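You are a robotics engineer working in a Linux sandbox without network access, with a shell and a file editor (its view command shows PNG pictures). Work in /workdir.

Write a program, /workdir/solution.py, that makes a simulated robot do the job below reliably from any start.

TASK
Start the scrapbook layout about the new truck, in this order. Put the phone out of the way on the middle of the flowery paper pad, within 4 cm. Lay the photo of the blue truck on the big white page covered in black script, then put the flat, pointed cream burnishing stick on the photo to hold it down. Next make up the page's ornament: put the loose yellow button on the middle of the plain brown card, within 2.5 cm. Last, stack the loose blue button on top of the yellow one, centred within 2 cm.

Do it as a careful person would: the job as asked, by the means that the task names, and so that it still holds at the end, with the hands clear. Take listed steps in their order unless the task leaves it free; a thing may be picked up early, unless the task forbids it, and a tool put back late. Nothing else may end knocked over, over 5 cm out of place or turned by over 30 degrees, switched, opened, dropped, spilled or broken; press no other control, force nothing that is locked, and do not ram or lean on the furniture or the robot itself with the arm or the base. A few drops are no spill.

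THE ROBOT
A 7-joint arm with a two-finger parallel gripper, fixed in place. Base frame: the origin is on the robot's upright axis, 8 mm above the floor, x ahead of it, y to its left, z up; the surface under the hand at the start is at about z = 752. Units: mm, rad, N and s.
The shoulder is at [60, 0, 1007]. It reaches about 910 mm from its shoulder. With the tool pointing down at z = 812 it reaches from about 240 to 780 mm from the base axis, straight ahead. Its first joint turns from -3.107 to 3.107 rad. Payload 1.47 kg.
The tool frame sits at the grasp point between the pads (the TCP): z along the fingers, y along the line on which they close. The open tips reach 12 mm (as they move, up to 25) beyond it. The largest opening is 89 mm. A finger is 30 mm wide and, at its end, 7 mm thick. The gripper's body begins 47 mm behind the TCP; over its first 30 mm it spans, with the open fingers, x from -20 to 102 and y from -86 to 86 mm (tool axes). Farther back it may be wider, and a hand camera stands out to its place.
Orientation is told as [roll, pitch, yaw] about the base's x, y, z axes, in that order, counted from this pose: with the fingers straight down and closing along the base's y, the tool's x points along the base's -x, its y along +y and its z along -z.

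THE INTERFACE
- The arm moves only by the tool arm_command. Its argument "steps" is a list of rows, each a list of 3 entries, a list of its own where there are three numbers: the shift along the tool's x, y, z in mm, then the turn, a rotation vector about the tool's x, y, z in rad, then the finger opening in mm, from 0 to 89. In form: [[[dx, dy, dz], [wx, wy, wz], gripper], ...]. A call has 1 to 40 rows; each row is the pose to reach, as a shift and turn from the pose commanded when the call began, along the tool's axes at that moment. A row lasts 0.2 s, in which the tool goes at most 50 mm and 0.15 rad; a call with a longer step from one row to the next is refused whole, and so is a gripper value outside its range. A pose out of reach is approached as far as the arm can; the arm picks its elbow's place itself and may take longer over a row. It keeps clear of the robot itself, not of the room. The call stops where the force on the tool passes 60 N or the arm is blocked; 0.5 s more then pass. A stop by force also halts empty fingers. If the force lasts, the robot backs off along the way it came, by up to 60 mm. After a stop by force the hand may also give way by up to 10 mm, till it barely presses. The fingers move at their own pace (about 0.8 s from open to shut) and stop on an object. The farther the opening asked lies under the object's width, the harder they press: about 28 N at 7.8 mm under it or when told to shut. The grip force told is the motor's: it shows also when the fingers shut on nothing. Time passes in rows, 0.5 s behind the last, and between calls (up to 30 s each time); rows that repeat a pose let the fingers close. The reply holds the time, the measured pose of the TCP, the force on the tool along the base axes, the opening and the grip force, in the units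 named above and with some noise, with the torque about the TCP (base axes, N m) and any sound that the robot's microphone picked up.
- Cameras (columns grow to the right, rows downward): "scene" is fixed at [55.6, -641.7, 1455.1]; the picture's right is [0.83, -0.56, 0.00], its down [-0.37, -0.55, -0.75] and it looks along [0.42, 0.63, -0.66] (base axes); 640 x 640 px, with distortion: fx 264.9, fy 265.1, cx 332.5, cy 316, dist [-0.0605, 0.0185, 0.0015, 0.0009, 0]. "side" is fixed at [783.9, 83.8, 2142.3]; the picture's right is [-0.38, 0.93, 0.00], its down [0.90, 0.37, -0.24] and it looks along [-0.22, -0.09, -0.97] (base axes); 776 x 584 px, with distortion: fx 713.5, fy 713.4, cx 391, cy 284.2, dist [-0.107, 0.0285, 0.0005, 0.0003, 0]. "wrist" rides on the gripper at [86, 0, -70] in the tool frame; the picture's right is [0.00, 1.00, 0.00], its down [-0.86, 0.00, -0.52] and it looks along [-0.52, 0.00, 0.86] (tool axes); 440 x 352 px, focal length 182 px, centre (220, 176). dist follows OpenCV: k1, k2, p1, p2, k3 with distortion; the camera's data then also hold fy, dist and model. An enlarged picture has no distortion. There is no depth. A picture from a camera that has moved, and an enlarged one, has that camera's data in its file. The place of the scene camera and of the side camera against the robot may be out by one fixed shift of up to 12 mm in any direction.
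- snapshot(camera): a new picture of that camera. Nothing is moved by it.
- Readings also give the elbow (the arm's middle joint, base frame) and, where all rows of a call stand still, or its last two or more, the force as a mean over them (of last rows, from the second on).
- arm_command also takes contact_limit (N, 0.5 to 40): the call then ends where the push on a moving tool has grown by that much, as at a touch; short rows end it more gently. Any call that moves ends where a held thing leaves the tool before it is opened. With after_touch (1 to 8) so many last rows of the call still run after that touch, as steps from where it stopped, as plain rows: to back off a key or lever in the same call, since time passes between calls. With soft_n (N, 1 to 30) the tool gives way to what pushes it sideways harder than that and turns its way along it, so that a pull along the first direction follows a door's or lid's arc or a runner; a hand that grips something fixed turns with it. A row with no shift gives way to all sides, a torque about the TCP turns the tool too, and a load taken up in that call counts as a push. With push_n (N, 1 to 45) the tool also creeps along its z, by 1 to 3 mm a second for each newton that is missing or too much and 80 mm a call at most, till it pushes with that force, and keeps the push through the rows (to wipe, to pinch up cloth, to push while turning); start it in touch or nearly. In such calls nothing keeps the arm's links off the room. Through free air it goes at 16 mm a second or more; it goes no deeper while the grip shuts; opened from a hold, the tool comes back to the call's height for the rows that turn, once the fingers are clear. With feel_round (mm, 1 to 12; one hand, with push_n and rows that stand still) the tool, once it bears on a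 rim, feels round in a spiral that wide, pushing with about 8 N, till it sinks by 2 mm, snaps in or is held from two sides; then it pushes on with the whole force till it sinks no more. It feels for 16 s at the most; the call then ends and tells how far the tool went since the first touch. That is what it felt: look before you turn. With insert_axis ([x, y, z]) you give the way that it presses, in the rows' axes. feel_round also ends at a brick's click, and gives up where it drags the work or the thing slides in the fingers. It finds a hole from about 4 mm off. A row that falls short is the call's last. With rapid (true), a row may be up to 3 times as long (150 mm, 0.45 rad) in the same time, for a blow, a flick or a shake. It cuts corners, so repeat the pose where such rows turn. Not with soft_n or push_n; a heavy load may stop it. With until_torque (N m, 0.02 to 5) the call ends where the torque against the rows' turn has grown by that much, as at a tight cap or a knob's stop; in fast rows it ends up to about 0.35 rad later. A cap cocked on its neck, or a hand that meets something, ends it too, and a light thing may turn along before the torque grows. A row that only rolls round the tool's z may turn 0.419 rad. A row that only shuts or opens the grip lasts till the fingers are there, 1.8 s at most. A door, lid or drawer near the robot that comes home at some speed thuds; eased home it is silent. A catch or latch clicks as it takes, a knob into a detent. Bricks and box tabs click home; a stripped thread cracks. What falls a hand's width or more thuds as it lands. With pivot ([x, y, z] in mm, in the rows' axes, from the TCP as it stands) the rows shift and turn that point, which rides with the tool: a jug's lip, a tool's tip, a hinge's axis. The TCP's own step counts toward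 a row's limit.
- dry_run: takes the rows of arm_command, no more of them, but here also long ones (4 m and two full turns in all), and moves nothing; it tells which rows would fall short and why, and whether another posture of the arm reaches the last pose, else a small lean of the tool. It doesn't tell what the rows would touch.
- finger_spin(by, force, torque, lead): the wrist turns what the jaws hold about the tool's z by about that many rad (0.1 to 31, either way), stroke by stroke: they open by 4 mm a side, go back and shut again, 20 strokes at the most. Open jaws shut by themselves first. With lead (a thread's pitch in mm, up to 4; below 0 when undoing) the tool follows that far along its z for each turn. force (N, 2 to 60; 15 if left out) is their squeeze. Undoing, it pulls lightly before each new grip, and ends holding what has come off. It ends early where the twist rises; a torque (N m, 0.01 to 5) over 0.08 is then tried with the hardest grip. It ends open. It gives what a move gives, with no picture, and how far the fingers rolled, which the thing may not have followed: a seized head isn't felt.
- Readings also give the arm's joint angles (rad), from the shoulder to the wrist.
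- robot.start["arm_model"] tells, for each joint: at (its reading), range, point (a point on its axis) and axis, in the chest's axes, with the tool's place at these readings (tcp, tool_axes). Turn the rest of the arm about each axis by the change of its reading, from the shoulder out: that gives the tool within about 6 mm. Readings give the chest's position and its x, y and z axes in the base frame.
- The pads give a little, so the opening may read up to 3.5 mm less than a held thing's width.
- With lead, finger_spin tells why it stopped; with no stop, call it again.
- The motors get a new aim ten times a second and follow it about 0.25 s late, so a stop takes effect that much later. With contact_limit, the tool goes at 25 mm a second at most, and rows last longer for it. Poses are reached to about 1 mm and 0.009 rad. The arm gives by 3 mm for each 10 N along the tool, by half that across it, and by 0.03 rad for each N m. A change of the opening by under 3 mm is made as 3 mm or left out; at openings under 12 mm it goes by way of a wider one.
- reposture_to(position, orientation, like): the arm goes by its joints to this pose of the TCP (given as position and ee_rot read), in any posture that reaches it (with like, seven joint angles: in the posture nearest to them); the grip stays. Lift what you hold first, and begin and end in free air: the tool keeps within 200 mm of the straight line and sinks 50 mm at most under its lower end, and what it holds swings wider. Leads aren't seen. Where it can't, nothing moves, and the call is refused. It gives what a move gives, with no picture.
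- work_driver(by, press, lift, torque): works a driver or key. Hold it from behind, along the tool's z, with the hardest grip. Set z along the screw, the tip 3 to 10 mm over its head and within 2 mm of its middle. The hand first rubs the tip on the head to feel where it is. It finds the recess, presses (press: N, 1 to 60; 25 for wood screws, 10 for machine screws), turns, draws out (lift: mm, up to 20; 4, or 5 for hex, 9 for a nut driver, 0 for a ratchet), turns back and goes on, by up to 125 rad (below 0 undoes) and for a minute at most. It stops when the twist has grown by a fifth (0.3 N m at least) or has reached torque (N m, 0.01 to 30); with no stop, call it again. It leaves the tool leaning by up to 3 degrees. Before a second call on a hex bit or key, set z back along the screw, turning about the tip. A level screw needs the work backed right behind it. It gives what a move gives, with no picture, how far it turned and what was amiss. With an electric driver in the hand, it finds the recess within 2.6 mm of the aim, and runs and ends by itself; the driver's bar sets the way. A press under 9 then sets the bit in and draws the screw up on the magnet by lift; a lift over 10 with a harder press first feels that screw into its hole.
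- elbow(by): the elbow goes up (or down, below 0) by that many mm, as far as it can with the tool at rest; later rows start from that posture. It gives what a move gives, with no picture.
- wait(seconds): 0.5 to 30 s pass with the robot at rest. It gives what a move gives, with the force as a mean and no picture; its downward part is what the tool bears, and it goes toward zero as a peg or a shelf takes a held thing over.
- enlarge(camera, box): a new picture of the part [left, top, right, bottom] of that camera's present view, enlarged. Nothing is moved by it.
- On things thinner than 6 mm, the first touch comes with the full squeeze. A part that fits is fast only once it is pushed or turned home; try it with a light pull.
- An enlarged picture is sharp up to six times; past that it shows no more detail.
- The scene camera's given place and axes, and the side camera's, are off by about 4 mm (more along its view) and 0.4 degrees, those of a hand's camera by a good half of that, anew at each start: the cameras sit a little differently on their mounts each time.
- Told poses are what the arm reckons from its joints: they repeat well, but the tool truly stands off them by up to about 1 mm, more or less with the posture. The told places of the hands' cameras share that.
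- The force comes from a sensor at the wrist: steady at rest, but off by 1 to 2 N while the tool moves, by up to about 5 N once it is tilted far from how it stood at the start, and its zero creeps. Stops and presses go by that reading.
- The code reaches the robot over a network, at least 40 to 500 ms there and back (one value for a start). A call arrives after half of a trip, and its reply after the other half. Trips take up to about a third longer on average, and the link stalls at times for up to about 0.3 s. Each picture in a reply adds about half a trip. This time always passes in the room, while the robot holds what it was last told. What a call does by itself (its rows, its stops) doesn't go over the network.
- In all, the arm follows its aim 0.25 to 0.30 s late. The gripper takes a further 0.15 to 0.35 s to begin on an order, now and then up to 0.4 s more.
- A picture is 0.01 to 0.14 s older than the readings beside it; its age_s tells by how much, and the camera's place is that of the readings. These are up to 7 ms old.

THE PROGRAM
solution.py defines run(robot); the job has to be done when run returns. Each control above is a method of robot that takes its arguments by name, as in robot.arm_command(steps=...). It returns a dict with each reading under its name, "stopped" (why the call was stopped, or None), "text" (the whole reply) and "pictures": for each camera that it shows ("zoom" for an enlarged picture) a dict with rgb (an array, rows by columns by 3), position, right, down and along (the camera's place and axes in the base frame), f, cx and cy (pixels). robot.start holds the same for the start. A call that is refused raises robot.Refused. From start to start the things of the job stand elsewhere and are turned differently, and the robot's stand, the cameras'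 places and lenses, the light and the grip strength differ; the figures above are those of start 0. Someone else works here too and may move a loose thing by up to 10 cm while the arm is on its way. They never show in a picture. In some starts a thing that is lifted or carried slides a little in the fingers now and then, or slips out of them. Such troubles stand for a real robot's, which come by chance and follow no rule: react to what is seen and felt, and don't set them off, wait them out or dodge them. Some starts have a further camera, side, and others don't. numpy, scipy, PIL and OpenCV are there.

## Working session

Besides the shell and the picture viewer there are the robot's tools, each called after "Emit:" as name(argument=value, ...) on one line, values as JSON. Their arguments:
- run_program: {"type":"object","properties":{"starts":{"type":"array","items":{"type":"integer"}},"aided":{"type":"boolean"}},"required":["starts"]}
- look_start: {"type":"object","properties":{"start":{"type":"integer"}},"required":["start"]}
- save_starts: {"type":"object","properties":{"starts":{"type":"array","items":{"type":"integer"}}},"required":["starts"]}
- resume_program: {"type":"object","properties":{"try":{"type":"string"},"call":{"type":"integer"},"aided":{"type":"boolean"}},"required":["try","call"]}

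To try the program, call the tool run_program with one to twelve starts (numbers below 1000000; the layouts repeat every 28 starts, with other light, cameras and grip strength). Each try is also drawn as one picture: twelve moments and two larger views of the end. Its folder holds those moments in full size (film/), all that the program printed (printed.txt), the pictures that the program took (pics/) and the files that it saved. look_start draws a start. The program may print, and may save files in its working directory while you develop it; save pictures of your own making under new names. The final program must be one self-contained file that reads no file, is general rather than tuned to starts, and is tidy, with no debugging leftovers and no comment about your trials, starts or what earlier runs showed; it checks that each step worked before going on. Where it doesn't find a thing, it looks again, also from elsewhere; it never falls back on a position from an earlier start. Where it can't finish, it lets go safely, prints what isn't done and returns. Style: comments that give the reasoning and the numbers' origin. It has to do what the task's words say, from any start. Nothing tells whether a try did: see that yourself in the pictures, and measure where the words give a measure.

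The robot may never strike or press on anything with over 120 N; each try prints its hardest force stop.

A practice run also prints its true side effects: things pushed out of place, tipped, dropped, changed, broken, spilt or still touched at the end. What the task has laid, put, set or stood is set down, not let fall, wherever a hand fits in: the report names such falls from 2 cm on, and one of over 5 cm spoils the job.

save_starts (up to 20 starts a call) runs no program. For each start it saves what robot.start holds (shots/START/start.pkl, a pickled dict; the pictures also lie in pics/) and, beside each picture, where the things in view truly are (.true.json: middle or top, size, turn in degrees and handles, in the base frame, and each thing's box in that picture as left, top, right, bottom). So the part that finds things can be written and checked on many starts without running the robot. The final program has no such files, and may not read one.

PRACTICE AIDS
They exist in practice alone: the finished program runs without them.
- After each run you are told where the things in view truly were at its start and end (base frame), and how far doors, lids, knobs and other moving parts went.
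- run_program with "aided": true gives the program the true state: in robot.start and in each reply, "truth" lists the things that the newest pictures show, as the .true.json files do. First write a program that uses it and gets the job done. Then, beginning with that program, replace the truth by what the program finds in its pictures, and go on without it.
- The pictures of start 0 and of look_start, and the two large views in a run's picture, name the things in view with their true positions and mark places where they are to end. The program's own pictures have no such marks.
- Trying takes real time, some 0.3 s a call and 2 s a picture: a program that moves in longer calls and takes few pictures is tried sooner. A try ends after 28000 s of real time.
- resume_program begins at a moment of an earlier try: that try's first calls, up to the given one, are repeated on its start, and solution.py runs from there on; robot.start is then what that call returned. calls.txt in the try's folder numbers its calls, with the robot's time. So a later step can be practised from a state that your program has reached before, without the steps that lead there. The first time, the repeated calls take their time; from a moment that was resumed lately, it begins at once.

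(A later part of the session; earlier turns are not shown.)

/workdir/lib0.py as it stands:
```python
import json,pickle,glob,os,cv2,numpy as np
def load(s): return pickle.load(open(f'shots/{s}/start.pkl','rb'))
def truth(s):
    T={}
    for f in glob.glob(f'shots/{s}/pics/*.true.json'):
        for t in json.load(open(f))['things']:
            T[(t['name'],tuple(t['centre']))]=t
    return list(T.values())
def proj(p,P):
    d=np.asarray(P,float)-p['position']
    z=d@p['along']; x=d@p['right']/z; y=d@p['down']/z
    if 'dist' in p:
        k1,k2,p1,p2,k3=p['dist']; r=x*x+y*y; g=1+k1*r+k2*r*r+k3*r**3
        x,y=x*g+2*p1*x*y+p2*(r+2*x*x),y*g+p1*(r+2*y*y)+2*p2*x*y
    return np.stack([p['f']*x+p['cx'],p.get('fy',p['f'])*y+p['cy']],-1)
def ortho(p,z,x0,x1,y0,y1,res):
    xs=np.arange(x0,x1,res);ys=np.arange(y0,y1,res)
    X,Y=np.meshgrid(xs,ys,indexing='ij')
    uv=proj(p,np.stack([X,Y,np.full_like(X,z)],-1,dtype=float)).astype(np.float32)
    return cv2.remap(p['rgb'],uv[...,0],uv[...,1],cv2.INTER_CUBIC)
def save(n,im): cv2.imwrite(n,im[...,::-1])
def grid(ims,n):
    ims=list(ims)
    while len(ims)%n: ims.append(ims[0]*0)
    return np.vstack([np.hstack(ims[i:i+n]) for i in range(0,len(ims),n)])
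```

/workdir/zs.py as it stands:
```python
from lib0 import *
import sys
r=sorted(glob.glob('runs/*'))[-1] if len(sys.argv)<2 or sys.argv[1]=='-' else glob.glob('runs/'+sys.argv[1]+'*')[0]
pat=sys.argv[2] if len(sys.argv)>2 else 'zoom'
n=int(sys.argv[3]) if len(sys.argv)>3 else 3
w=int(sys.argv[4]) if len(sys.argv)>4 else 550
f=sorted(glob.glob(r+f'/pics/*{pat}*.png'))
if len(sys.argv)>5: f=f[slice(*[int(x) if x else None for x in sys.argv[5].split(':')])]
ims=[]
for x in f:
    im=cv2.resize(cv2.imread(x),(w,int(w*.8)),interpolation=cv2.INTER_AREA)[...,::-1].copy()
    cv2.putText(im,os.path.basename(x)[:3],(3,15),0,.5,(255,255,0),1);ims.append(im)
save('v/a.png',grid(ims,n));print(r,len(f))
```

```bash
cd /workdir && grep -n "" runs/012_start23/log.txt | sed -n '100,124p' | cut -c1-200; sed -n '143,156p' runs/012_start23/calls.txt | cut -c1-260; cat runs/012_start23/printed.txt; ls runs/012_start23/pics | grep png | tail -22 | tr '\n' ' '
```

```text
100:#115 spy yellow button 788,61 110 [0] -> <yellow button 788.4,61.2 a0 z0.0 s0.00> 
101:#117 spy yellow button 361,-530 110 [0] -> <yellow button 359.8,-522.9 a0 z758.9 s0.21> 
102:#119 spy yellow button 361,-530 110 [0] -> <yellow button 357.5,-522.9 a0 z758.9 s0.22> 
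103:#132 survey -> None 
104:#132 leads yellow button -> [<yellow button 448.2,212.5 a0 z758.9 s0.82>] 
105:#134 spy yellow button 448,213 110 [0] -> <yellow button 448.0,213.7 a0 z758.9 s0.96> 
106:#134 choose_grip step yellow button <yellow button 448.0,213.7 a0 z758.9 s0.96> <card 296.9,283.8 a4 z754.9 s0.95> -> [G(P(448,214,780.1 h0.52 l0.00,0.00) c1.08) 0.4 [296.86849638 283.7525024  754
107:#137 spy yellow button 448,214 15 [0.0] -> <yellow button 449.2,213.7 a0 z758.9 s0.93> 
108:#140 touch P(449,214,779.2 h0.52 l0.00,0.00) -> None at P(450,214,780.2 h0.52 l-0.00,-0.01) low 755.8 w 38.5
109:#142 jaws 0 -> 21.6 
110:#142 take <yellow button 448.0,213.7 a0 z758.9 s0.96> G(P(448,214,780.1 h0.52 l0.00,0.00) c1.08) -> <yellow button 449.2,213.7 a0 z759.7 s0.93> 
111:#143    truth button [449.0, 214.0, 789.0] 102.0 1
112:#144    truth button [275.0, 257.0, 789.0] 122.0 1
113:#145 spy yellow button 274,257 6 [32.6] -> <yellow button 275.7,259.5 a0 z791.5 s0.31> 
114:#145 spy card 297,284 110 [0.0] -> <card 296.9,282.8 a0 z754.9 s0.94> 
115:#147    truth button [296.0, 280.0, 762.0] 122.0 1
116:#148    truth button [296.0, 280.0, 756.0] 122.0 1
117:#148    truth kraft card [296.0, 282.0, 755.0]  
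118:#148 touch P(296,280,780.4 h0.88 l0.01,-0.00) -> None at P(296,280,780.4 h0.87 l0.01,-0.00) low 755.1 w 21.6
119:#149    truth button [303.0, 274.0, 757.0] 123.0 2
120:#149    truth kraft card [299.0, 278.0, 755.0]  
121:#149 jaws 38 -> 38.5 
122:#150    truth button [302.0, 274.0, 812.0] 123.0 2
123:#150 carry step yellow button <yellow button 448.0,213.7 a0 z758.9 s0.96> <card 296.9,283.8 a4 z754.9 s0.95> -> <card 296.9,282.8 a0 z754.9 s0.94> 
124:#151    truth button [302.0, 274.0, 861.0] 123.0 2
143 273.2 s arm_command
144 275.7 s arm_command
145 275.7 s enlarge
146 276.9 s arm_command
147 278.9 s arm_command
148 281.2 s arm_command
149 282.8 s arm_command
150 284.4 s arm_command
151 285.4 s arm_command
152 287.2 s arm_command
153 287.2 s enlarge
154 290.1 s arm_command
155 290.4 s enlarge
156 294.6 s arm_command
162_zoom.png 165_zoom.png 174_zoom.png 183_zoom.png 185_zoom.png 187_zoom.png 189_zoom.png 192_wrist.png 195_wrist.png 197_wrist.png 199_wrist.png 201_wrist.png 203_wrist.png 205_zoom.png 209_zoom.png 217_zoom.png 226_zoom.png 228_zoom.png 230_zoom.png 233_zoom.png 242_zoom.png 251_zoom.png 
```

```bash
cd /workdir && ls runs/012_start23/pics | grep png | sed -n '28,70p' | tr '\n' ' '; grep -n "enlarge\|snapshot" runs/012_start23/calls.txt | awk '{print $1}' | cut -d: -f2 | tr '\n' ' '; head -3 runs/012_start23/calls.txt; python zs.py 012_start23 '' 4 440 -22:-10
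```

```text
115_zoom.png 125_zoom.png 134_zoom.png 136_zoom.png 138_zoom.png 141_zoom.png 143_zoom.png 145_zoom.png 149_wrist.png 151_wrist.png 153_wrist.png 155_wrist.png 157_wrist.png 160_wrist.png 162_zoom.png 165_zoom.png 174_zoom.png 183_zoom.png 185_zoom.png 187_zoom.png 189_zoom.png 192_wrist.png 195_wrist.png 197_wrist.png 199_wrist.png 201_wrist.png 203_wrist.png 205_zoom.png 209_zoom.png 217_zoom.png 226_zoom.png 228_zoom.png 230_zoom.png 233_zoom.png 242_zoom.png 251_zoom.png 3 5 7 9 11 13 15 17 19 21 23 25 28 42 44 46 49 65 67 69 72 86 88 90 93 101 109 111 113 115 117 119 122 124 126 128 130 132 134 137 145 153 155 157 159 162 164 166 168 170 172 174 177 185 193 195 197 200 208 216 1 1.4 s arm_command
2 4.9 s reposture_to
3 4.9 s snapshot
runs/012_start23 12
```

View /workdir/v/a.png

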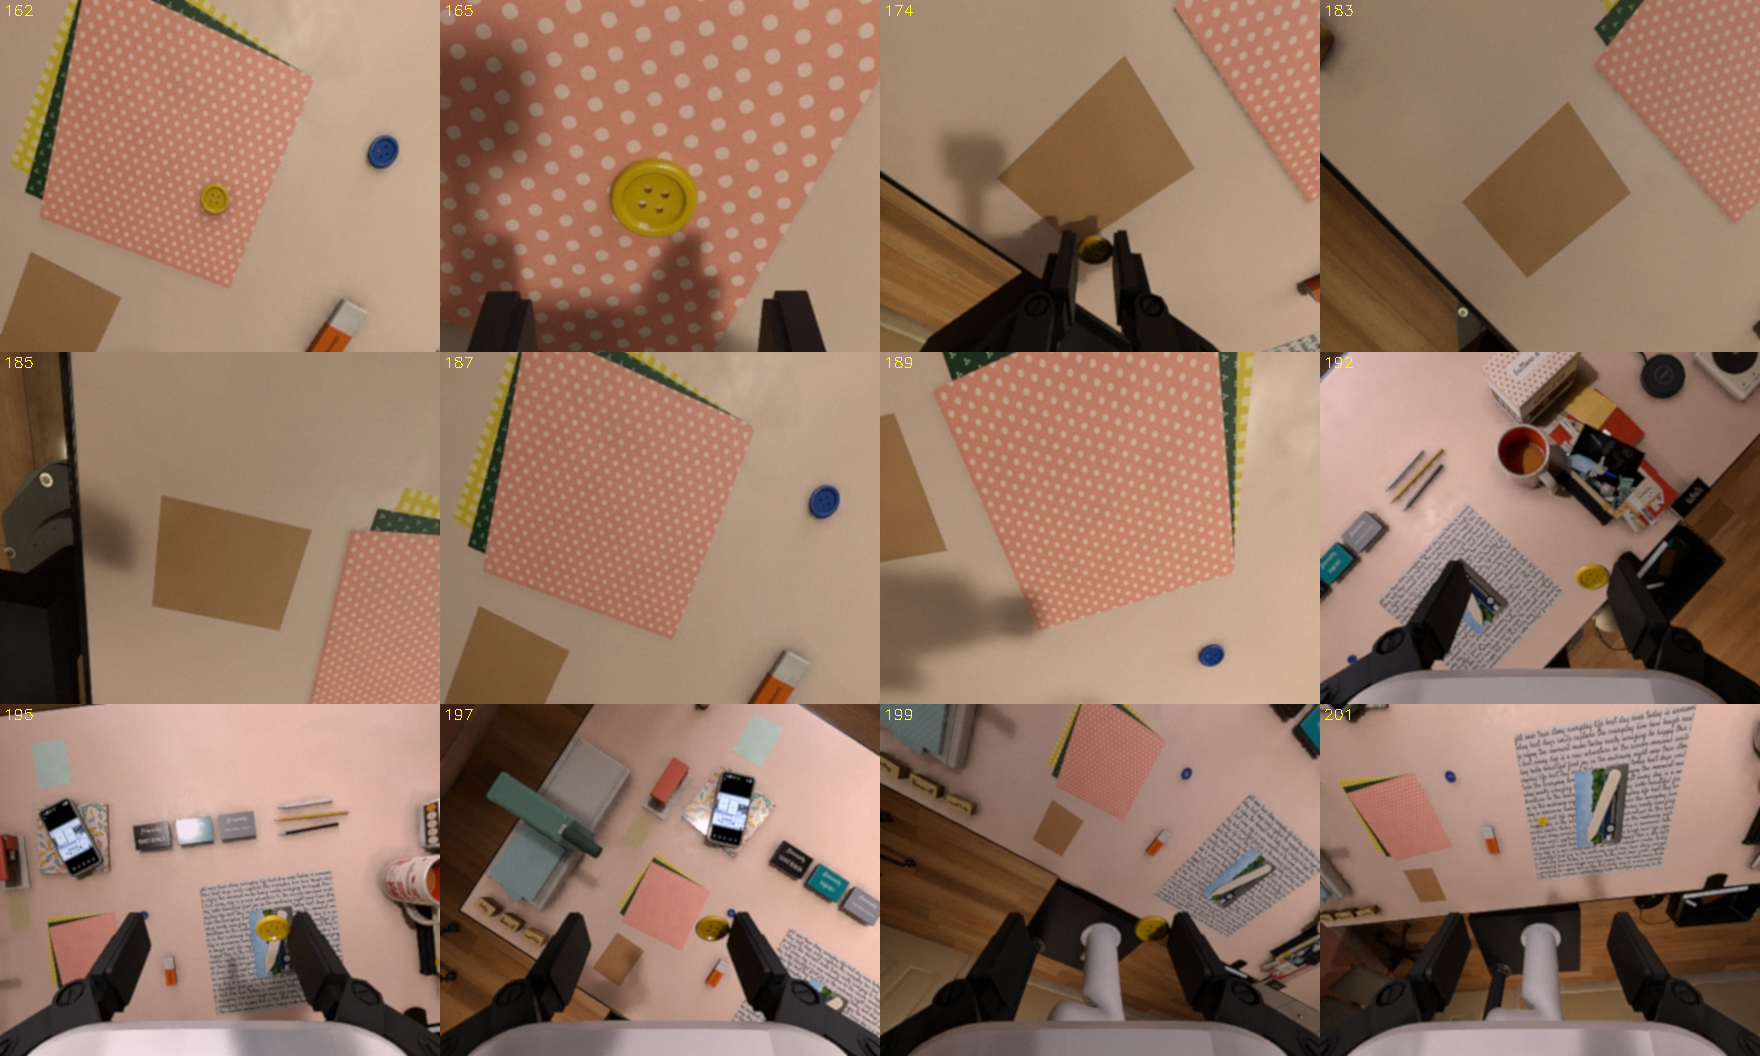

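```bash
cd /workdir && sed -n '78,100p' runs/012_start23/log.txt | cut -c1-200; for d in runs/011_start0 runs/012_start8 runs/012_start14 runs/012_start26; do echo == $d; grep -B4 -A2 "jaws 38" $d/log.txt | grep -v "carry\|spy\|take\|--" | cut -c1-150; done
```

```text
#96 touch P(789,62,779.9 h0.00 l0.05,0.00) -> None at P(788,62,778.7 h0.00 l0.05,0.00) low 753.6 w 37.7
#98 jaws 0 -> 22.1 
#98 take <yellow button 791.4,61.4 a0 z758.9 s0.77> G(P(786,61,780.8 h0.00 l0.05,0.00) c0.80) -> <yellow button 793.6,62.0 a0 z757.6 s0.95> 
#99    truth button [791.0, 62.0, 788.0] 42.0 1
#100    truth button [273.0, 256.0, 790.0] 91.0 1
#101 spy yellow button 274,256 6 [32.3] -> <yellow button 273.5,257.7 a0 z791.3 s0.38> 
#101 spy card 297,284 110 [0.0] -> <card 296.9,283.8 a4 z754.9 s0.95> 
#102    truth button [296.0, 281.0, 789.0] 92.0 1
#103    truth button [297.0, 282.0, 763.0] 91.0 1
#104    truth button [296.0, 283.0, 757.0] 91.0 2
#104 touch P(293,278,781.3 h0.87 l0.04,0.04) -> None at P(293,279,780.8 h0.87 l0.03,0.04) low 754.9 w 22.1
#105    truth button [303.0, 277.0, 757.0] 93.0 4
#105 jaws 38 -> 38.5 
#106    truth button [300.0, 274.0, 812.0] 93.0 5
#106 carry step yellow button <yellow button 791.4,61.4 a0 z758.9 s0.77> <card 296.7,283.6 a4 z754.9 s0.97> -> <card 296.9,283.8 a4 z754.9 s0.95> 
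#107    truth button [298.0, 272.0, 860.0] 94.0 6
#108    truth button [278.0, 207.0, 917.0] 95.0 13
#109 spy yellow button 294,279 110 [0] -> <yellow button 395.3,336.7 a0 z758.9 s0.03> 
#110    truth button [449.0, 214.0, 757.0] 102.0 0
#111 spy yellow button 294,279 110 [0] -> <yellow button 293.8,279.2 a0 z0.0 s0.00> 
#111 leads yellow button -> [<yellow button 788.4,61.2 a0 z758.9 s0.65> <yellow button 361.3,-530.4 a0 z758.9 s0.48>] 
#113 spy yellow button 788,61 110 [0] -> <yellow button 788.4,61.2 a0 z0.0 s0.00> 
#115 spy yellow button 788,61 110 [0] -> <yellow button 788.4,61.2 a0 z0.0 s0.00> 
== runs/011_start0
#78    truth paper burnisher [467.0, -142.0, 786.0] 161.0 0
#79    truth paper burnisher [467.0, -142.0, 761.0] 161.0 0
#80    truth paper burnisher [467.0, -142.0, 755.0] 161.0 0
#80 touch P(467,-142,777.5 h-0.33 l0.01,-0.00) -> None at P(467,-142,778.0 h-0.34 l0.01,-0.00) low 752.7 w 22.1
#81 jaws 38 -> 38.1 
#82 leads card -> [<card 347.2,319.5 a1 z751.4 s0.93> <card 549.0,-512.6 a120 z751.4 s0.31>] 
#98    truth button [348.0, 317.0, 758.0] 66.0 0
#99    truth button [349.0, 318.0, 754.0] 66.0 0
#99 touch P(349,318,776.8 h0.83 l-0.01,-0.00) -> None at P(349,318,777.5 h0.83 l-0.00,0.00) low 752.3 w 22.1
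#100    truth kraft card [350.0, 317.0, 752.0]  
#100 jaws 38 -> 38.4 
#115    truth button [492.0, 174.0, 786.0] 8.0 0
#116    truth button [348.0, 317.0, 789.0] -19.0 0
#117    truth button [348.0, 317.0, 763.0] -20.0 0
#118 touch P(349,317,780.8 h0.83 l0.00,0.00) -> None at P(349,318,780.4 h0.83 l0.00,-0.00) low 755.2 w 22.1
#119 jaws 38 -> 37.7 
== runs/012_start8
#106    truth paper burnisher [469.0, -187.0, 796.0] -18.0 0
#107    truth paper burnisher [469.0, -186.0, 771.0] -19.0 0
#108    truth paper burnisher [469.0, -187.0, 764.0] -19.0 0
#108 touch P(469,-187,786.6 h-6.60 l-0.00,0.01) -> None at P(469,-187,786.2 h-0.32 l-0.00,0.01) low 760.9 w 22.0
#109 jaws 38 -> 38.0 
#129    truth button [296.0, 249.0, 795.0] 5.0 0
#130    truth button [296.0, 248.0, 769.0] 5.0 0
#131    truth button [296.0, 248.0, 762.0] 5.0 0
#131 touch P(296,248,786.4 h0.81 l-0.00,-0.01) -> None at P(296,248,786.0 h0.81 l0.00,-0.00) low 760.7 w 22.0
#132 jaws 38 -> 37.6 
#152    truth button [296.0, 249.0, 799.0] -172.0 0
#153    truth button [295.0, 249.0, 773.0] -172.0 0
#154    truth button [295.0, 248.0, 765.0] -172.0 0
#154 touch P(295,249,790.5 h0.82 l-0.00,0.00) -> None at P(295,248,788.6 h0.82 l-0.01,0.00) low 763.3 w 22.0
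#155 jaws 38 -> 37.6 
== runs/012_start14
#85    truth paper burnisher [544.0, -140.0, 787.0] -21.0 0
#86    truth paper burnisher [545.0, -140.0, 763.0] -21.0 0
#87    truth paper burnisher [545.0, -139.0, 757.0] -21.0 0
#87 touch P(546,-139,778.4 h-6.65 l0.00,0.00) -> None at P(546,-139,778.7 h-0.37 l0.00,-0.00) low 753.5 w 21.8
#88 jaws 38 -> 38.1 
#108    truth button [390.0, 305.0, 788.0] 43.0 0
#109    truth button [389.0, 305.0, 760.0] 43.0 0
#110    truth button [389.0, 305.0, 755.0] 43.0 0
#110 touch P(390,306,778.5 h0.74 l0.00,0.00) -> None at P(390,306,778.7 h0.74 l-0.00,0.01) low 753.4 w 21.5
#111 jaws 38 -> 37.7 
#119 choose_grip step blue button <blue button 781.5,178.7 a0 z757.0 s0.97> <yellow button 388.2,305.3 a0 z757.0 s0.97> -> [G(P(780,178,779.6 h0.52 l0
#125 touch P(780,178,778.7 h0.52 l0.09,0.05) -> None at P(779,177,793.1 h0.53 l0.09,0.05) low 767.4 w 37.7
#127 jaws 0 -> 0.0 
#128 jaws 38 -> 38.1 
#157 jaws 0 -> 0.0 
#158    truth button [386.0, 320.0, 754.0] 46.0 0
#158    truth kraft card [383.0, 314.0, 753.0]  
#158    truth button [377.0, 280.0, 754.0] 54.0 0
#158 jaws 38 -> 38.1 
#176    truth button [385.0, 320.0, 790.0] 69.0 0
#177    truth button [384.0, 320.0, 765.0] 69.0 0
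#178    truth button [384.0, 320.0, 758.0] 69.0 0
#178 touch P(384,320,782.7 h0.77 l0.01,0.00) -> None at P(384,321,782.0 h0.77 l0.01,0.00) low 756.7 w 21.5
#179 jaws 38 -> 37.7 
== runs/012_start26
#79    truth paper burnisher [560.0, -276.0, 800.0] 153.0 0
#80    truth paper burnisher [560.0, -277.0, 772.0] 153.0 0
#81    truth paper burnisher [560.0, -276.0, 767.0] 153.0 0
#81 touch P(562,-278,788.7 h-6.76 l0.00,-0.01) -> None at P(562,-278,789.6 h-0.47 l0.00,-0.01) low 764.3 w 21.9
#82 jaws 38 -> 38.1 
#102    truth button [447.0, 180.0, 797.0] 29.0 1
#103    truth button [447.0, 180.0, 771.0] 29.0 1
#104    truth button [448.0, 180.0, 765.0] 29.0 1
#104 touch P(448,180,788.6 h0.44 l0.01,-0.01) -> None at P(448,180,789.1 h0.44 l0.00,-0.01) low 763.8 w 21.6
#105 jaws 38 -> 37.5 
#125    truth button [446.0, 179.0, 801.0] 95.0 0
#126    truth button [446.0, 179.0, 775.0] 95.0 0
#127    truth button [446.0, 179.0, 768.0] 95.0 0
#127 touch P(447,180,793.1 h0.44 l0.00,0.00) -> None at P(448,180,792.2 h0.44 l0.00,0.00) low 767.0 w 21.9
#128 jaws 38 -> 38.3 
```

```bash
cd /workdir && cat > solution.py <<'E'
import numpy as np
def run(robot):
    def show(tag, r):
        b=[(t["centre"],t.get("yaw"),t.get("tilt")) for t in r.get("truth",[]) if t["name"]=="button" and abs(t["centre"][0]-300)<80]
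        print(tag, r.get("position"), r.get("gripper_width"), r.get("grasp_force"), r.get("contact_force"), b)
    show("start", robot.start)
    print([t for t in robot.start["truth"] if t["name"]=="button"])
    def go(tag, d, w, n=3):
        r=robot.arm_command(steps=[[[x*(i+1)/n for x in d],[0,0,0],w] for i in range(n)]); show(tag, r)
    go("w25",[0,0,0],25)
    go("w29",[0,0,0],29)
    robot.enlarge(camera="wrist", box=[160,150,280,246])
    go("w38",[0,0,0],38)
    robot.enlarge(camera="wrist", box=[160,150,280,246])
    go("y-4",[0,-4,0],38)
    go("y+8",[0,8,0],38)
    go("x+8",[8,0,0],38)
    go("up3",[0,0,-3],38)
    robot.enlarge(camera="wrist", box=[160,150,280,246])
    go("up3",[0,0,-3],38)
    go("up3",[0,0,-3],38)
    robot.enlarge(camera="wrist", box=[160,150,280,246])
    for i in range(8):
        show("wait", robot.wait(seconds=3))
E
```

```text
(no output)
```

Emit:
resume_program(try="012_start23", call=104, aided=true)

```text
start 23: the program ran to its end; ended at 254 s after 21 calls; force stops 0; side effects: none; picture: runs/013_start23/film.png
truly, at the start (base frame, mm): phone middle [477.0, -271.0, 760.0], turned -51.0 degrees; paper pad middle [722.0, 262.0, 758.0], turned 176.0 degrees; truck photo middle [402.0, 77.0, 766.0], its own corners [[326.0, 127.0, 765.0], [326.0, 26.0, 765.0], [479.0, 26.0, 765.0], [478.0, 128.0, 765.0]], 100% lying open; script scrapbook page middle [438.0, -164.0, 755.0], its own corners [[281.0, -16.0, 755.0], [290.0, -321.0, 755.0], [595.0, -311.0, 755.0], [585.0, -7.0, 755.0]], 100% lying open; paper burnisher middle [209.0, 276.0, 757.0], turned 90.0 degrees; button middle [793.0, 63.0, 756.0], turned 42.0 degrees; kraft card middle [297.0, 284.0, 755.0], its own corners [[244.0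, 318.0, 755.0], [249.0, 242.0, 755.0], [351.0, 250.0, 755.0], [345.0, 326.0, 755.0]], 100% lying open; button middle [533.0, 125.0, 756.0], turned -39.0 degrees; pink dotted paper middle [461.0, 257.0, 755.0], its own corners [[375.0, 323.0, 755.0], [395.0, 172.0, 755.0], [546.0, 192.0, 755.0], [527.0, 343.0, 755.0]], 100% lying open; green sprig paper middle [467.0, 266.0, 755.0], its own corners [[387.0, 338.0, 755.0], [394.0, 186.0, 755.0], [546.0, 193.0, 755.0], [540.0, 345.0, 755.0]], 100% lying open; yellow check paper middle [472.0, 274.0, 755.0], its own corners [[400.0, 353.0, 755.0], [393.0, 201.0, 755.0], [545.0, 194.0, 755.0], [552.0, 346.0, 755.0]], 100% lying open; road trip stamp middle [243.0, 459.0, 767.0], turned -82.0 degrees; embossing crank middle [483.0, 448.0, 878.0], turned to 0.0 degrees (shut 0.0, open 1440.0); love it stamp middle [241.0, 521.0, 767.0], turned -88.0 degrees; embossing folder's lid middle [374.0, 551.0, 792.0], turned to -0.0 degrees (shut 0.0, open 110.0); embossing folder middle [378.0, 551.0, 787.0], slid to 0.0 (shut 0.0, open 200.0)
truly, at the end (base frame, mm): phone middle [722.0, 261.0, 767.0], turned -68.0 degrees; paper pad middle [722.0, 262.0, 758.0], turned 176.0 degrees; truck photo middle [441.0, -164.0, 755.0], its own corners [[364.0, -115.0, 755.0], [366.0, -217.0, 755.0], [519.0, -214.0, 755.0], [517.0, -112.0, 755.0]], 100% lying open; script scrapbook page middle [438.0, -164.0, 755.0], its own corners [[281.0, -16.0, 755.0], [291.0, -321.0, 755.0], [596.0, -311.0, 755.0], [586.0, -6.0, 755.0]], 100% lying open; paper burnisher middle [443.0, -164.0, 758.0], turned -21.0 degrees; button middle [310.0, 280.0, 757.0], turned 95.0 degrees; kraft card middle [295.0, 285.0, 755.0], its own corners [[244.0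, 322.0, 755.0], [245.0, 245.0, 755.0], [347.0, 247.0, 755.0], [345.0, 324.0, 755.0]], 100% lying open; button middle [533.0, 125.0, 756.0], turned -39.0 degrees; pink dotted paper middle [461.0, 257.0, 755.0], its own corners [[375.0, 323.0, 755.0], [395.0, 172.0, 755.0], [546.0, 192.0, 755.0], [527.0, 343.0, 755.0]], 100% lying open; green sprig paper middle [467.0, 266.0, 755.0], its own corners [[387.0, 338.0, 755.0], [394.0, 186.0, 755.0], [546.0, 193.0, 755.0], [540.0, 345.0, 755.0]], 100% lying open; yellow check paper middle [472.0, 274.0, 755.0], its own corners [[400.0, 353.0, 755.0], [393.0, 201.0, 755.0], [545.0, 194.0, 755.0], [552.0, 346.0, 755.0]], 100% lying open; road trip stamp middle [243.0, 459.0, 767.0], turned -82.0 degrees; eraser middle [402.0, 77.0, 760.0], turned 1.0 degrees; love it stamp middle [241.0, 521.0, 767.0], turned -88.0 degrees; embossing crank middle [483.0, 448.0, 878.0], turned to 0.0 degrees (shut 0.0, open 1440.0); embossing folder's lid middle [374.0, 551.0, 792.0], turned to -0.0 degrees (shut 0.0, open 110.0)
truly, parts that move: embossing crank turns from 0 (shut) to 1440 (open) degrees: 0 at the start, 0 to 0 on the way, 0 at the end; embossing folder's lid turns from 0 (shut) to 110 (open) degrees: -0 at the start, -0 to -0 on the way, -0 at the end; embossing folder slides from 0 (shut) to 200 (open) mm: 0 at the start, 0 to 0 on the way, 0 at the end; paper pad's cover turns from 0 (shut) to 180 (open) degrees: -0 at the start, -0 to -0 on the way, -0 at the end; punch lever turns from 0 (shut) to 12 (open) degrees: -0 at the start, -0 to -0 on the way, -0 at the end
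start [293.2, 279.2, 780.8] 22.1 28.2 [0.1, -0.1, 0.6] [([296.0, 283.0, 757.0], 91.0, 2)]
[{'name': 'button', 'centre': [296.0, 283.0, 757.0], 'size': [22.0, 21.0, 4.0], 'yaw': 91.0, 'tilt': 2, 'foot_top_z': [755.0, 759.0]}, {'name': 'button', 'centre': [533.0, 125.0, 756.0], 'size': [22.0, 21.0, 4.0], 'yaw': -39.0, 'tilt': 0, 'foot_top_z': [754.0, 758.0]}]
w25 [293.1, 279.1, 780.9] 25.5 0.1 [0.1, -0.1, -0.2] [([298.0, 281.0, 757.0], 93.0, 2)]
w29 [293.1, 279.1, 780.9] 28.3 0.0 [-0.1, -0.3, -0.1] [([299.0, 280.0, 757.0], 93.0, 2)]
w38 [293.1, 279.1, 780.9] 37.7 0.0 [0.0, -0.4, -0.2] [([303.0, 277.0, 757.0], 93.0, 4)]
y-4 [289.2, 281.4, 781.0] 37.7 0.0 [0.2, -0.4, -0.3] [([299.0, 280.0, 757.0], 93.0, 4)]
y+8 [296.1, 276.6, 780.9] 37.7 0.1 [0.1, -0.3, -0.2] [([306.0, 275.0, 757.0], 93.0, 4)]
x+8 [301.1, 281.8, 781.6] 37.7 0.0 [0.1, -0.3, -0.1] [([311.0, 280.0, 757.0], 93.0, 5)]
up3 [301.0, 281.7, 783.7] 37.7 0.1 [-0.1, -0.4, -0.3] [([310.0, 280.0, 760.0], 94.0, 5)]
up3 [300.8, 281.7, 787.3] 37.7 0.1 [0.2, -0.4, -0.4] [([310.0, 280.0, 763.0], 95.0, 5)]
up3 [300.9, 281.4, 789.9] 37.7 0.0 [-0.1, -0.4, -0.4] [([310.0, 280.0, 766.0], 95.0, 6)]
wait [300.9, 281.3, 789.8] 37.7 0.2 [-0.2, -0.4, -0.4] [([310.0, 280.0, 766.0], 95.0, 7)]
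wait [300.9, 281.3, 789.8] 37.7 0.0 [-0.1, -0.4, -0.5] [([310.0, 280.0, 765.0], 95.0, 8)]
wait [300.9, 281.3, 789.8] 37.7 0.0 [-0.1, -0.6, -0.5] [([310.0, 279.0, 765.0], 95.0, 8)]
wait [300.9, 281.3, 789.8] 37.7 0.1 [-0.3, -0.5, -0.2] [([310.0, 280.0, 757.0], 95.0, 0)]
wait [300.9, 281.3, 789.8] 37.7 0.0 [0.0, -0.6, -0.2] [([310.0, 280.0, 757.0], 95.0, 0)]
wait [300.9, 281.3, 789.8] 37.7 0.0 [-0.1, -0.6, -0.2] [([310.0, 280.0, 757.0], 95.0, 0)]
wait [300.9, 281.3, 789.8] 37.7 0.1 [-0.1, -0.5, -0.3] [([310.0, 280.0, 757.0], 95.0, 0)]
wait [300.9, 281.3, 789.8] 37.7 0.0 [-0.1, -0.6, -0.2] [([310.0, 280.0, 757.0], 95.0, 0)]
```

```bash
cd /workdir && python zs.py 013 zoom 2 800
```

```text
runs/013_start23 4
```

View /workdir/v/a.png

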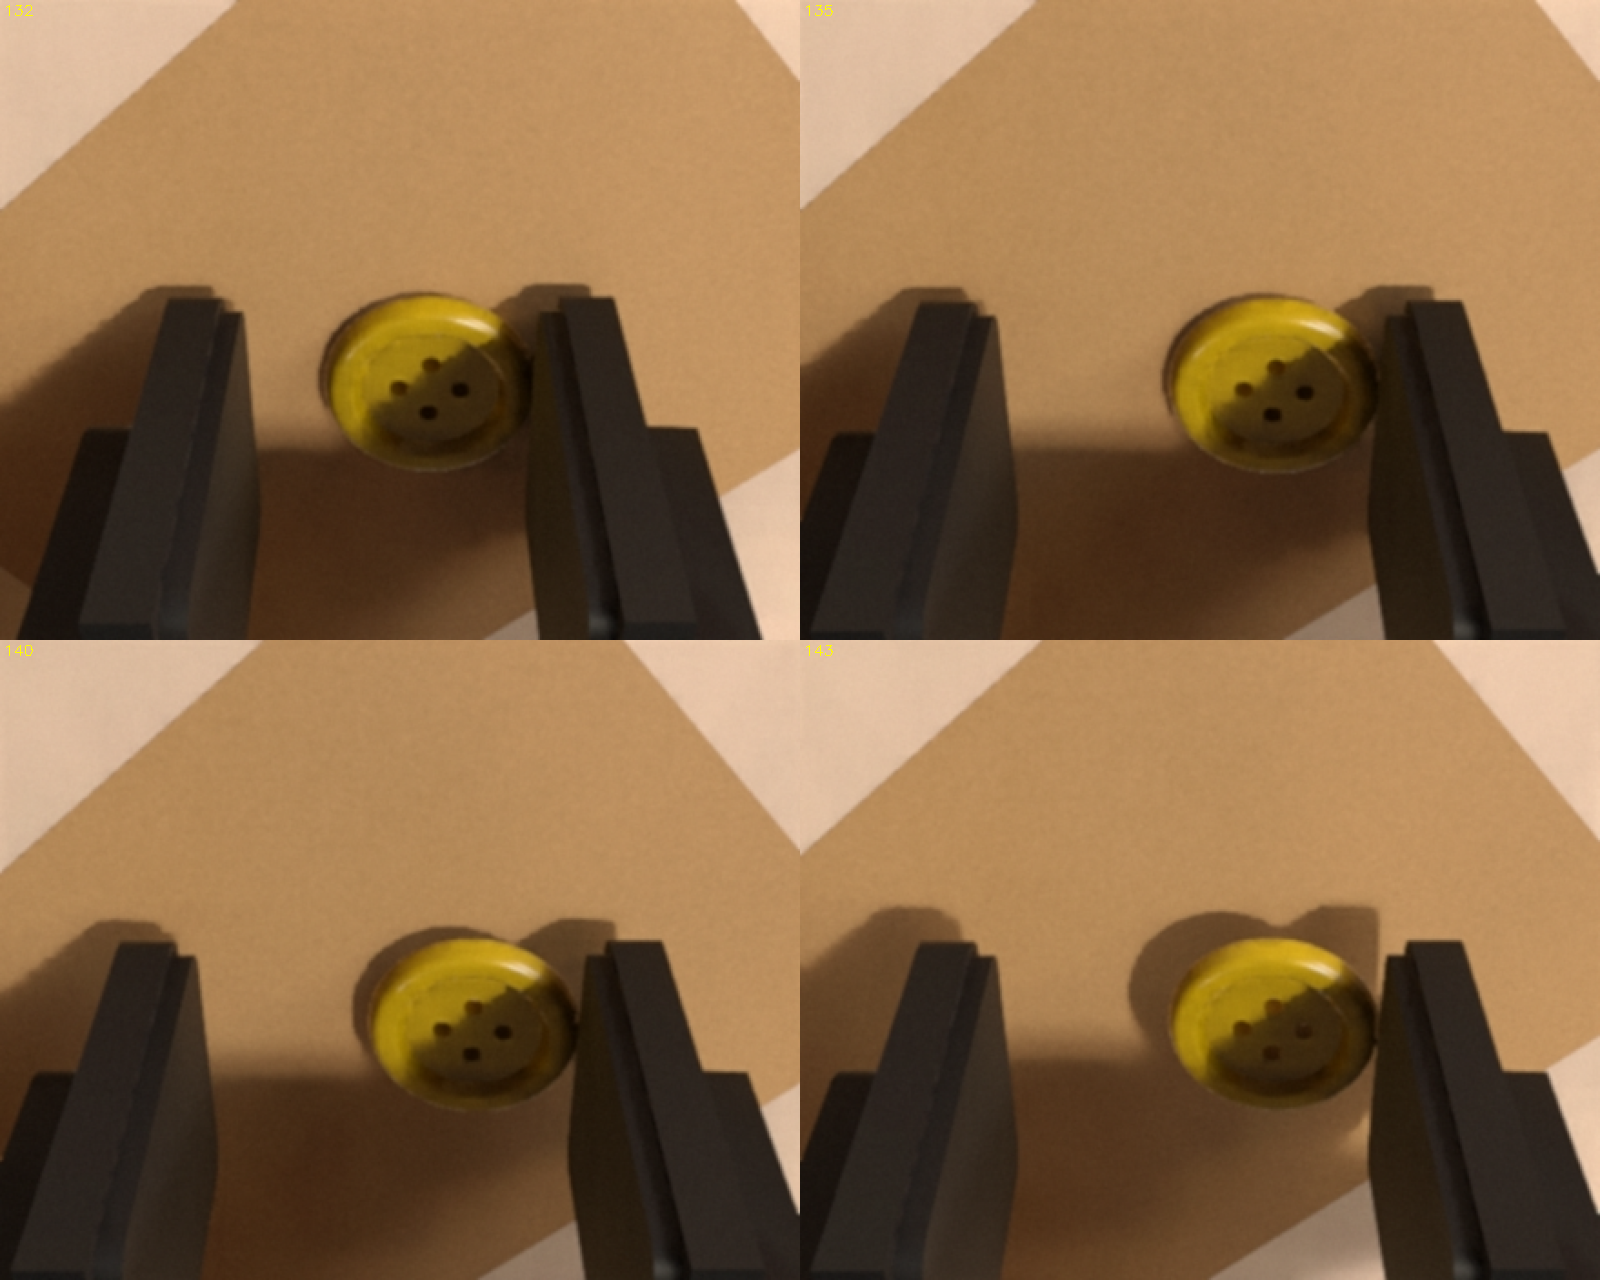

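```bash
cd /workdir && cat > solution.py <<'E'
import numpy as np
from scipy.spatial.transform import Rotation as R
def run(robot):
    def show(tag, r):
        b=[t for t in r.get("truth",[]) if t["name"]=="button" and abs(t["centre"][0]-300)<80][0]
        ax=R.from_euler("xyz", r["ee_rot"]).as_matrix()@np.diag([-1,1,-1.])
        print(tag, r["t"], r.get("gripper_width"), r.get("contact_force")[2], "rel", np.round(ax.T@(np.array(b["centre"])-r["position"]),1), b["centre"], b["tilt"])
    show("start", robot.start)
    def go(tag, d, w, n=3, rot=(0,0,0), **k):
        r=robot.arm_command(steps=[[[x*(i+1)/n for x in d],[x*(i+1)/n for x in rot],w] for i in range(n)], **k); show(tag, r)
    for i in range(5):
        go("open",[0,0,0],34)
        go("shut",[0,0,0],0)
    go("open",[0,0,0],34)
    for s in (1,-1):
        go("roll",[0,0,0],34,4,(s*0.25,0,0),pivot=[0,-s*24,25])
        go("back",[0,0,0],34,4,(-s*0.25,0,0),pivot=[0,-s*24,25])
        go("open",[0,0,0],42)
        go("shut",[0,0,0],0)
        go("open",[0,0,0],34)
    go("shut",[0,0,0],0)
    go("open",[0,0,0],34)
    r=robot.arm_command(steps=[[[0,-10,-1],[0,0,0],34],[[0,5,-1],[0,0,0],34],[[0,-10,-1],[0,0,0],34],[[0,5,-1],[0,0,0],34],[[0,0,0],[0,0,0],34]],rapid=True); show("shake",r)
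    go("open",[0,0,0],44)
E
```

```text
(no output)
```

Emit:
resume_program(try="012_start23", call=104, aided=true)

```text
start 23: the program ran to its end; ended at 256 s after 25 calls; force stops 0; side effects: button yellow is still touched; picture: runs/014_start23/film.png
truly, at the start (base frame, mm): phone middle [477.0, -271.0, 760.0], turned -51.0 degrees; paper pad middle [722.0, 262.0, 758.0], turned 176.0 degrees; truck photo middle [402.0, 77.0, 766.0], its own corners [[326.0, 127.0, 765.0], [326.0, 26.0, 765.0], [479.0, 26.0, 765.0], [478.0, 128.0, 765.0]], 100% lying open; script scrapbook page middle [438.0, -164.0, 755.0], its own corners [[281.0, -16.0, 755.0], [290.0, -321.0, 755.0], [595.0, -311.0, 755.0], [585.0, -7.0, 755.0]], 100% lying open; paper burnisher middle [209.0, 276.0, 757.0], turned 90.0 degrees; button middle [793.0, 63.0, 756.0], turned 42.0 degrees; kraft card middle [297.0, 284.0, 755.0], its own corners [[244.0, 318.0, 755.0], [249.0, 242.0, 755.0], [351.0, 250.0, 755.0], [345.0, 326.0, 755.0]], 100% lying open; button middle [533.0, 125.0, 756.0], turned -39.0 degrees; pink dotted paper middle [461.0, 257.0, 755.0], its own corners [[375.0, 323.0, 755.0], [395.0, 172.0, 755.0], [546.0, 192.0, 755.0], [527.0, 343.0, 755.0]], 100% lying open; green sprig paper middle [467.0, 266.0, 755.0], its own corners [[387.0, 338.0, 755.0], [394.0, 186.0, 755.0], [546.0, 193.0, 755.0], [540.0, 345.0, 755.0]], 100% lying open; yellow check paper middle [472.0, 274.0, 755.0], its own corners [[400.0, 353.0, 755.0], [393.0, 201.0, 755.0], [545.0, 194.0, 755.0], [552.0, 346.0, 755.0]], 100% lying open; road trip stamp middle [243.0, 459.0, 767.0], turned -82.0 degrees; embossing crank middle [483.0, 448.0, 878.0], turned to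 0.0 degrees (shut 0.0, open 1440.0); love it stamp middle [241.0, 521.0, 767.0], turned -88.0 degrees; embossing folder's lid middle [374.0, 551.0, 792.0], turned to -0.0 degrees (shut 0.0, open 110.0); embossing folder middle [378.0, 551.0, 787.0], slid to 0.0 (shut 0.0, open 200.0)
truly, at the end (base frame, mm): phone middle [722.0, 261.0, 767.0], turned -68.0 degrees; paper pad middle [722.0, 262.0, 758.0], turned 176.0 degrees; truck photo middle [441.0, -164.0, 755.0], its own corners [[364.0, -115.0, 755.0], [366.0, -217.0, 755.0], [519.0, -214.0, 755.0], [517.0, -112.0, 755.0]], 100% lying open; script scrapbook page middle [438.0, -164.0, 755.0], its own corners [[281.0, -16.0, 755.0], [291.0, -321.0, 755.0], [596.0, -311.0, 755.0], [586.0, -6.0, 755.0]], 100% lying open; paper burnisher middle [443.0, -164.0, 758.0], turned -21.0 degrees; button middle [285.0, 295.0, 757.0], turned 84.0 degrees; kraft card middle [288.0, 288.0, 755.0], its own corners [[230.0, 315.0, 755.0], [246.0, 241.0, 755.0], [345.0, 261.0, 755.0], [330.0, 336.0, 755.0]], 100% lying open; button middle [533.0, 125.0, 756.0], turned -39.0 degrees; pink dotted paper middle [461.0, 257.0, 755.0], its own corners [[375.0, 323.0, 755.0], [395.0, 172.0, 755.0], [546.0, 192.0, 755.0], [527.0, 343.0, 755.0]], 100% lying open; green sprig paper middle [467.0, 266.0, 755.0], its own corners [[387.0, 338.0, 755.0], [394.0, 186.0, 755.0], [546.0, 193.0, 755.0], [540.0, 345.0, 755.0]], 100% lying open; yellow check paper middle [472.0, 274.0, 755.0], its own corners [[400.0, 353.0, 755.0], [393.0, 201.0, 755.0], [545.0, 194.0, 755.0], [552.0, 346.0, 755.0]], 100% lying open; road trip stamp middle [243.0, 459.0, 767.0], turned -82.0 degrees; eraser middle [402.0, 77.0, 760.0], turned 1.0 degrees;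 love it stamp middle [241.0, 521.0, 767.0], turned -88.0 degrees; embossing crank middle [483.0, 448.0, 878.0], turned to 0.0 degrees (shut 0.0, open 1440.0); embossing folder's lid middle [374.0, 551.0, 792.0], turned to -0.0 degrees (shut 0.0, open 110.0)
truly, parts that move: embossing crank turns from 0 (shut) to 1440 (open) degrees: 0 at the start, 0 to 0 on the way, 0 at the end; embossing folder's lid turns from 0 (shut) to 110 (open) degrees: -0 at the start, -0 to -0 on the way, -0 at the end; embossing folder slides from 0 (shut) to 200 (open) mm: 0 at the start, 0 to 0 on the way, 0 at the end
start 212.3 22.1 0.6 rel [ 3.5 -0.3 24. ] [296.0, 283.0, 757.0] 2
open 213.9 34.3 -0.1 rel [ 3.   6.6 24.1] [301.0, 278.0, 757.0] 3
shut 215.9 0.0 3.2 rel [ 4.6 -0.9 26.6] [296.0, 284.0, 756.0] 1
open 217.5 34.1 2.4 rel [  3.9 -11.   25.3] [288.0, 290.0, 757.0] 4
shut 219.5 0.0 3.9 rel [ 4.8 -0.7 26.5] [296.0, 284.0, 756.0] 0
open 221.8 34.1 0.6 rel [  5.  -13.7  25.7] [286.0, 292.0, 757.0] 4
shut 223.6 0.0 0.3 rel [ 6.3 -0.5 25.6] [297.0, 285.0, 757.0] 3
open 225.4 34.1 0.0 rel [  5.9 -11.9  25.7] [288.0, 292.0, 757.0] 5
shut 227.4 0.0 -0.1 rel [ 6.3 -0.5 25.7] [297.0, 285.0, 757.0] 2
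open 229.0 34.1 -0.2 rel [ 5.6 -9.1 25.7] [290.0, 290.0, 757.0] 2
shut 230.8 0.0 -0.2 rel [ 6.9  0.3 25.8] [298.0, 285.0, 757.0] 1
open 232.6 34.1 -0.1 rel [  7.1 -10.3  25.8] [290.0, 292.0, 757.0] 2
roll 234.1 35.6 7.2 rel [  6.  -19.6  26. ] [285.0, 298.0, 757.0] 3
back 235.5 34.1 2.3 rel [  6.3 -20.1  25.5] [283.0, 298.0, 757.0] 3
open 237.1 42.1 1.5 rel [  6.3 -24.6  26. ] [279.0, 300.0, 756.0] 1
shut 238.9 0.0 3.6 rel [ 6.6 -2.9 25.5] [296.0, 287.0, 757.0] 3
open 240.7 34.1 2.1 rel [  6.3 -17.3  25.1] [285.0, 296.0, 757.0] 3
roll 242.3 35.6 4.5 rel [ 6.4 -5.9 19.2] [292.0, 291.0, 756.0] 1
back 243.7 34.1 1.5 rel [  6.3 -16.   24.8] [286.0, 295.0, 757.0] 3
open 245.3 42.1 2.2 rel [  5.9 -22.6  24.5] [281.0, 299.0, 757.0] 3
shut 247.4 0.0 4.0 rel [ 6.3 -2.2 25.3] [296.0, 286.0, 757.0] 3
open 249.6 34.1 1.0 rel [  6.5 -16.5  25.7] [285.0, 295.0, 757.0] 3
shut 251.4 0.0 0.8 rel [ 7.1 -1.3 25.4] [297.0, 286.0, 757.0] 3
open 253.2 34.1 0.5 rel [  5.9 -12.1  25.5] [288.0, 292.0, 757.0] 4
shake 254.8 34.1 2.3 rel [  7.  -11.2  25.4] [290.0, 292.0, 757.0] 4
open 256.4 43.9 0.9 rel [  6.2 -16.7  24.6] [285.0, 295.0, 757.0] 2
```

```bash
cd /workdir && cat > exp_head.py <<'E'
import numpy as np
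from scipy.spatial.transform import Rotation as R
def tools(robot, near=(300,280)):
    def show(tag, r):
        bs=[t for t in r.get("truth",[]) if t["name"]=="button" and np.hypot(t["centre"][0]-near[0],t["centre"][1]-near[1])<80]
        ax=R.from_euler("xyz", r["ee_rot"]).as_matrix()@np.diag([-1,1,-1.])
        print(tag, r["t"], "w",r.get("gripper_width"), "g",r.get("grasp_force"), "fz",r.get("contact_force")[2], "z", r["position"][2], *[("rel", np.round(ax.T@(np.array(b["centre"])-r["position"]),1).tolist(), b["centre"][2], b["tilt"]) for b in bs])
    def go(tag, d, w, n=3, rot=(0,0,0), **k):
        r=robot.arm_command(steps=[[[x*(i+1)/n for x in d],[x*(i+1)/n for x in rot],w] for i in range(n)], **k); show(tag, r); return r
    show("start", robot.start)
    return show, go
E
cat exp_head.py > solution.py; cat >> solution.py <<'E'
def run(robot):
    show,go=tools(robot)
    go("open",[0,0,0],32)
    for w in (28,25,22,19,16):
        go("w",[0,0,0],w)
    robot.enlarge(camera="wrist", box=[160,150,280,246])
    go("open",[0,0,0],32)
    robot.enlarge(camera="wrist", box=[160,150,280,246])
    for w in (28,25,22,19,16):
        go("w",[0,0,0],w)
    go("open",[0,0,0],32)
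    for w in (28,25,22,19,16):
        go("w",[0,0,0],w)
    go("open",[0,0,0],32)
    go("up",[0,0,-10],32)
E
```

```text
(no output)
```

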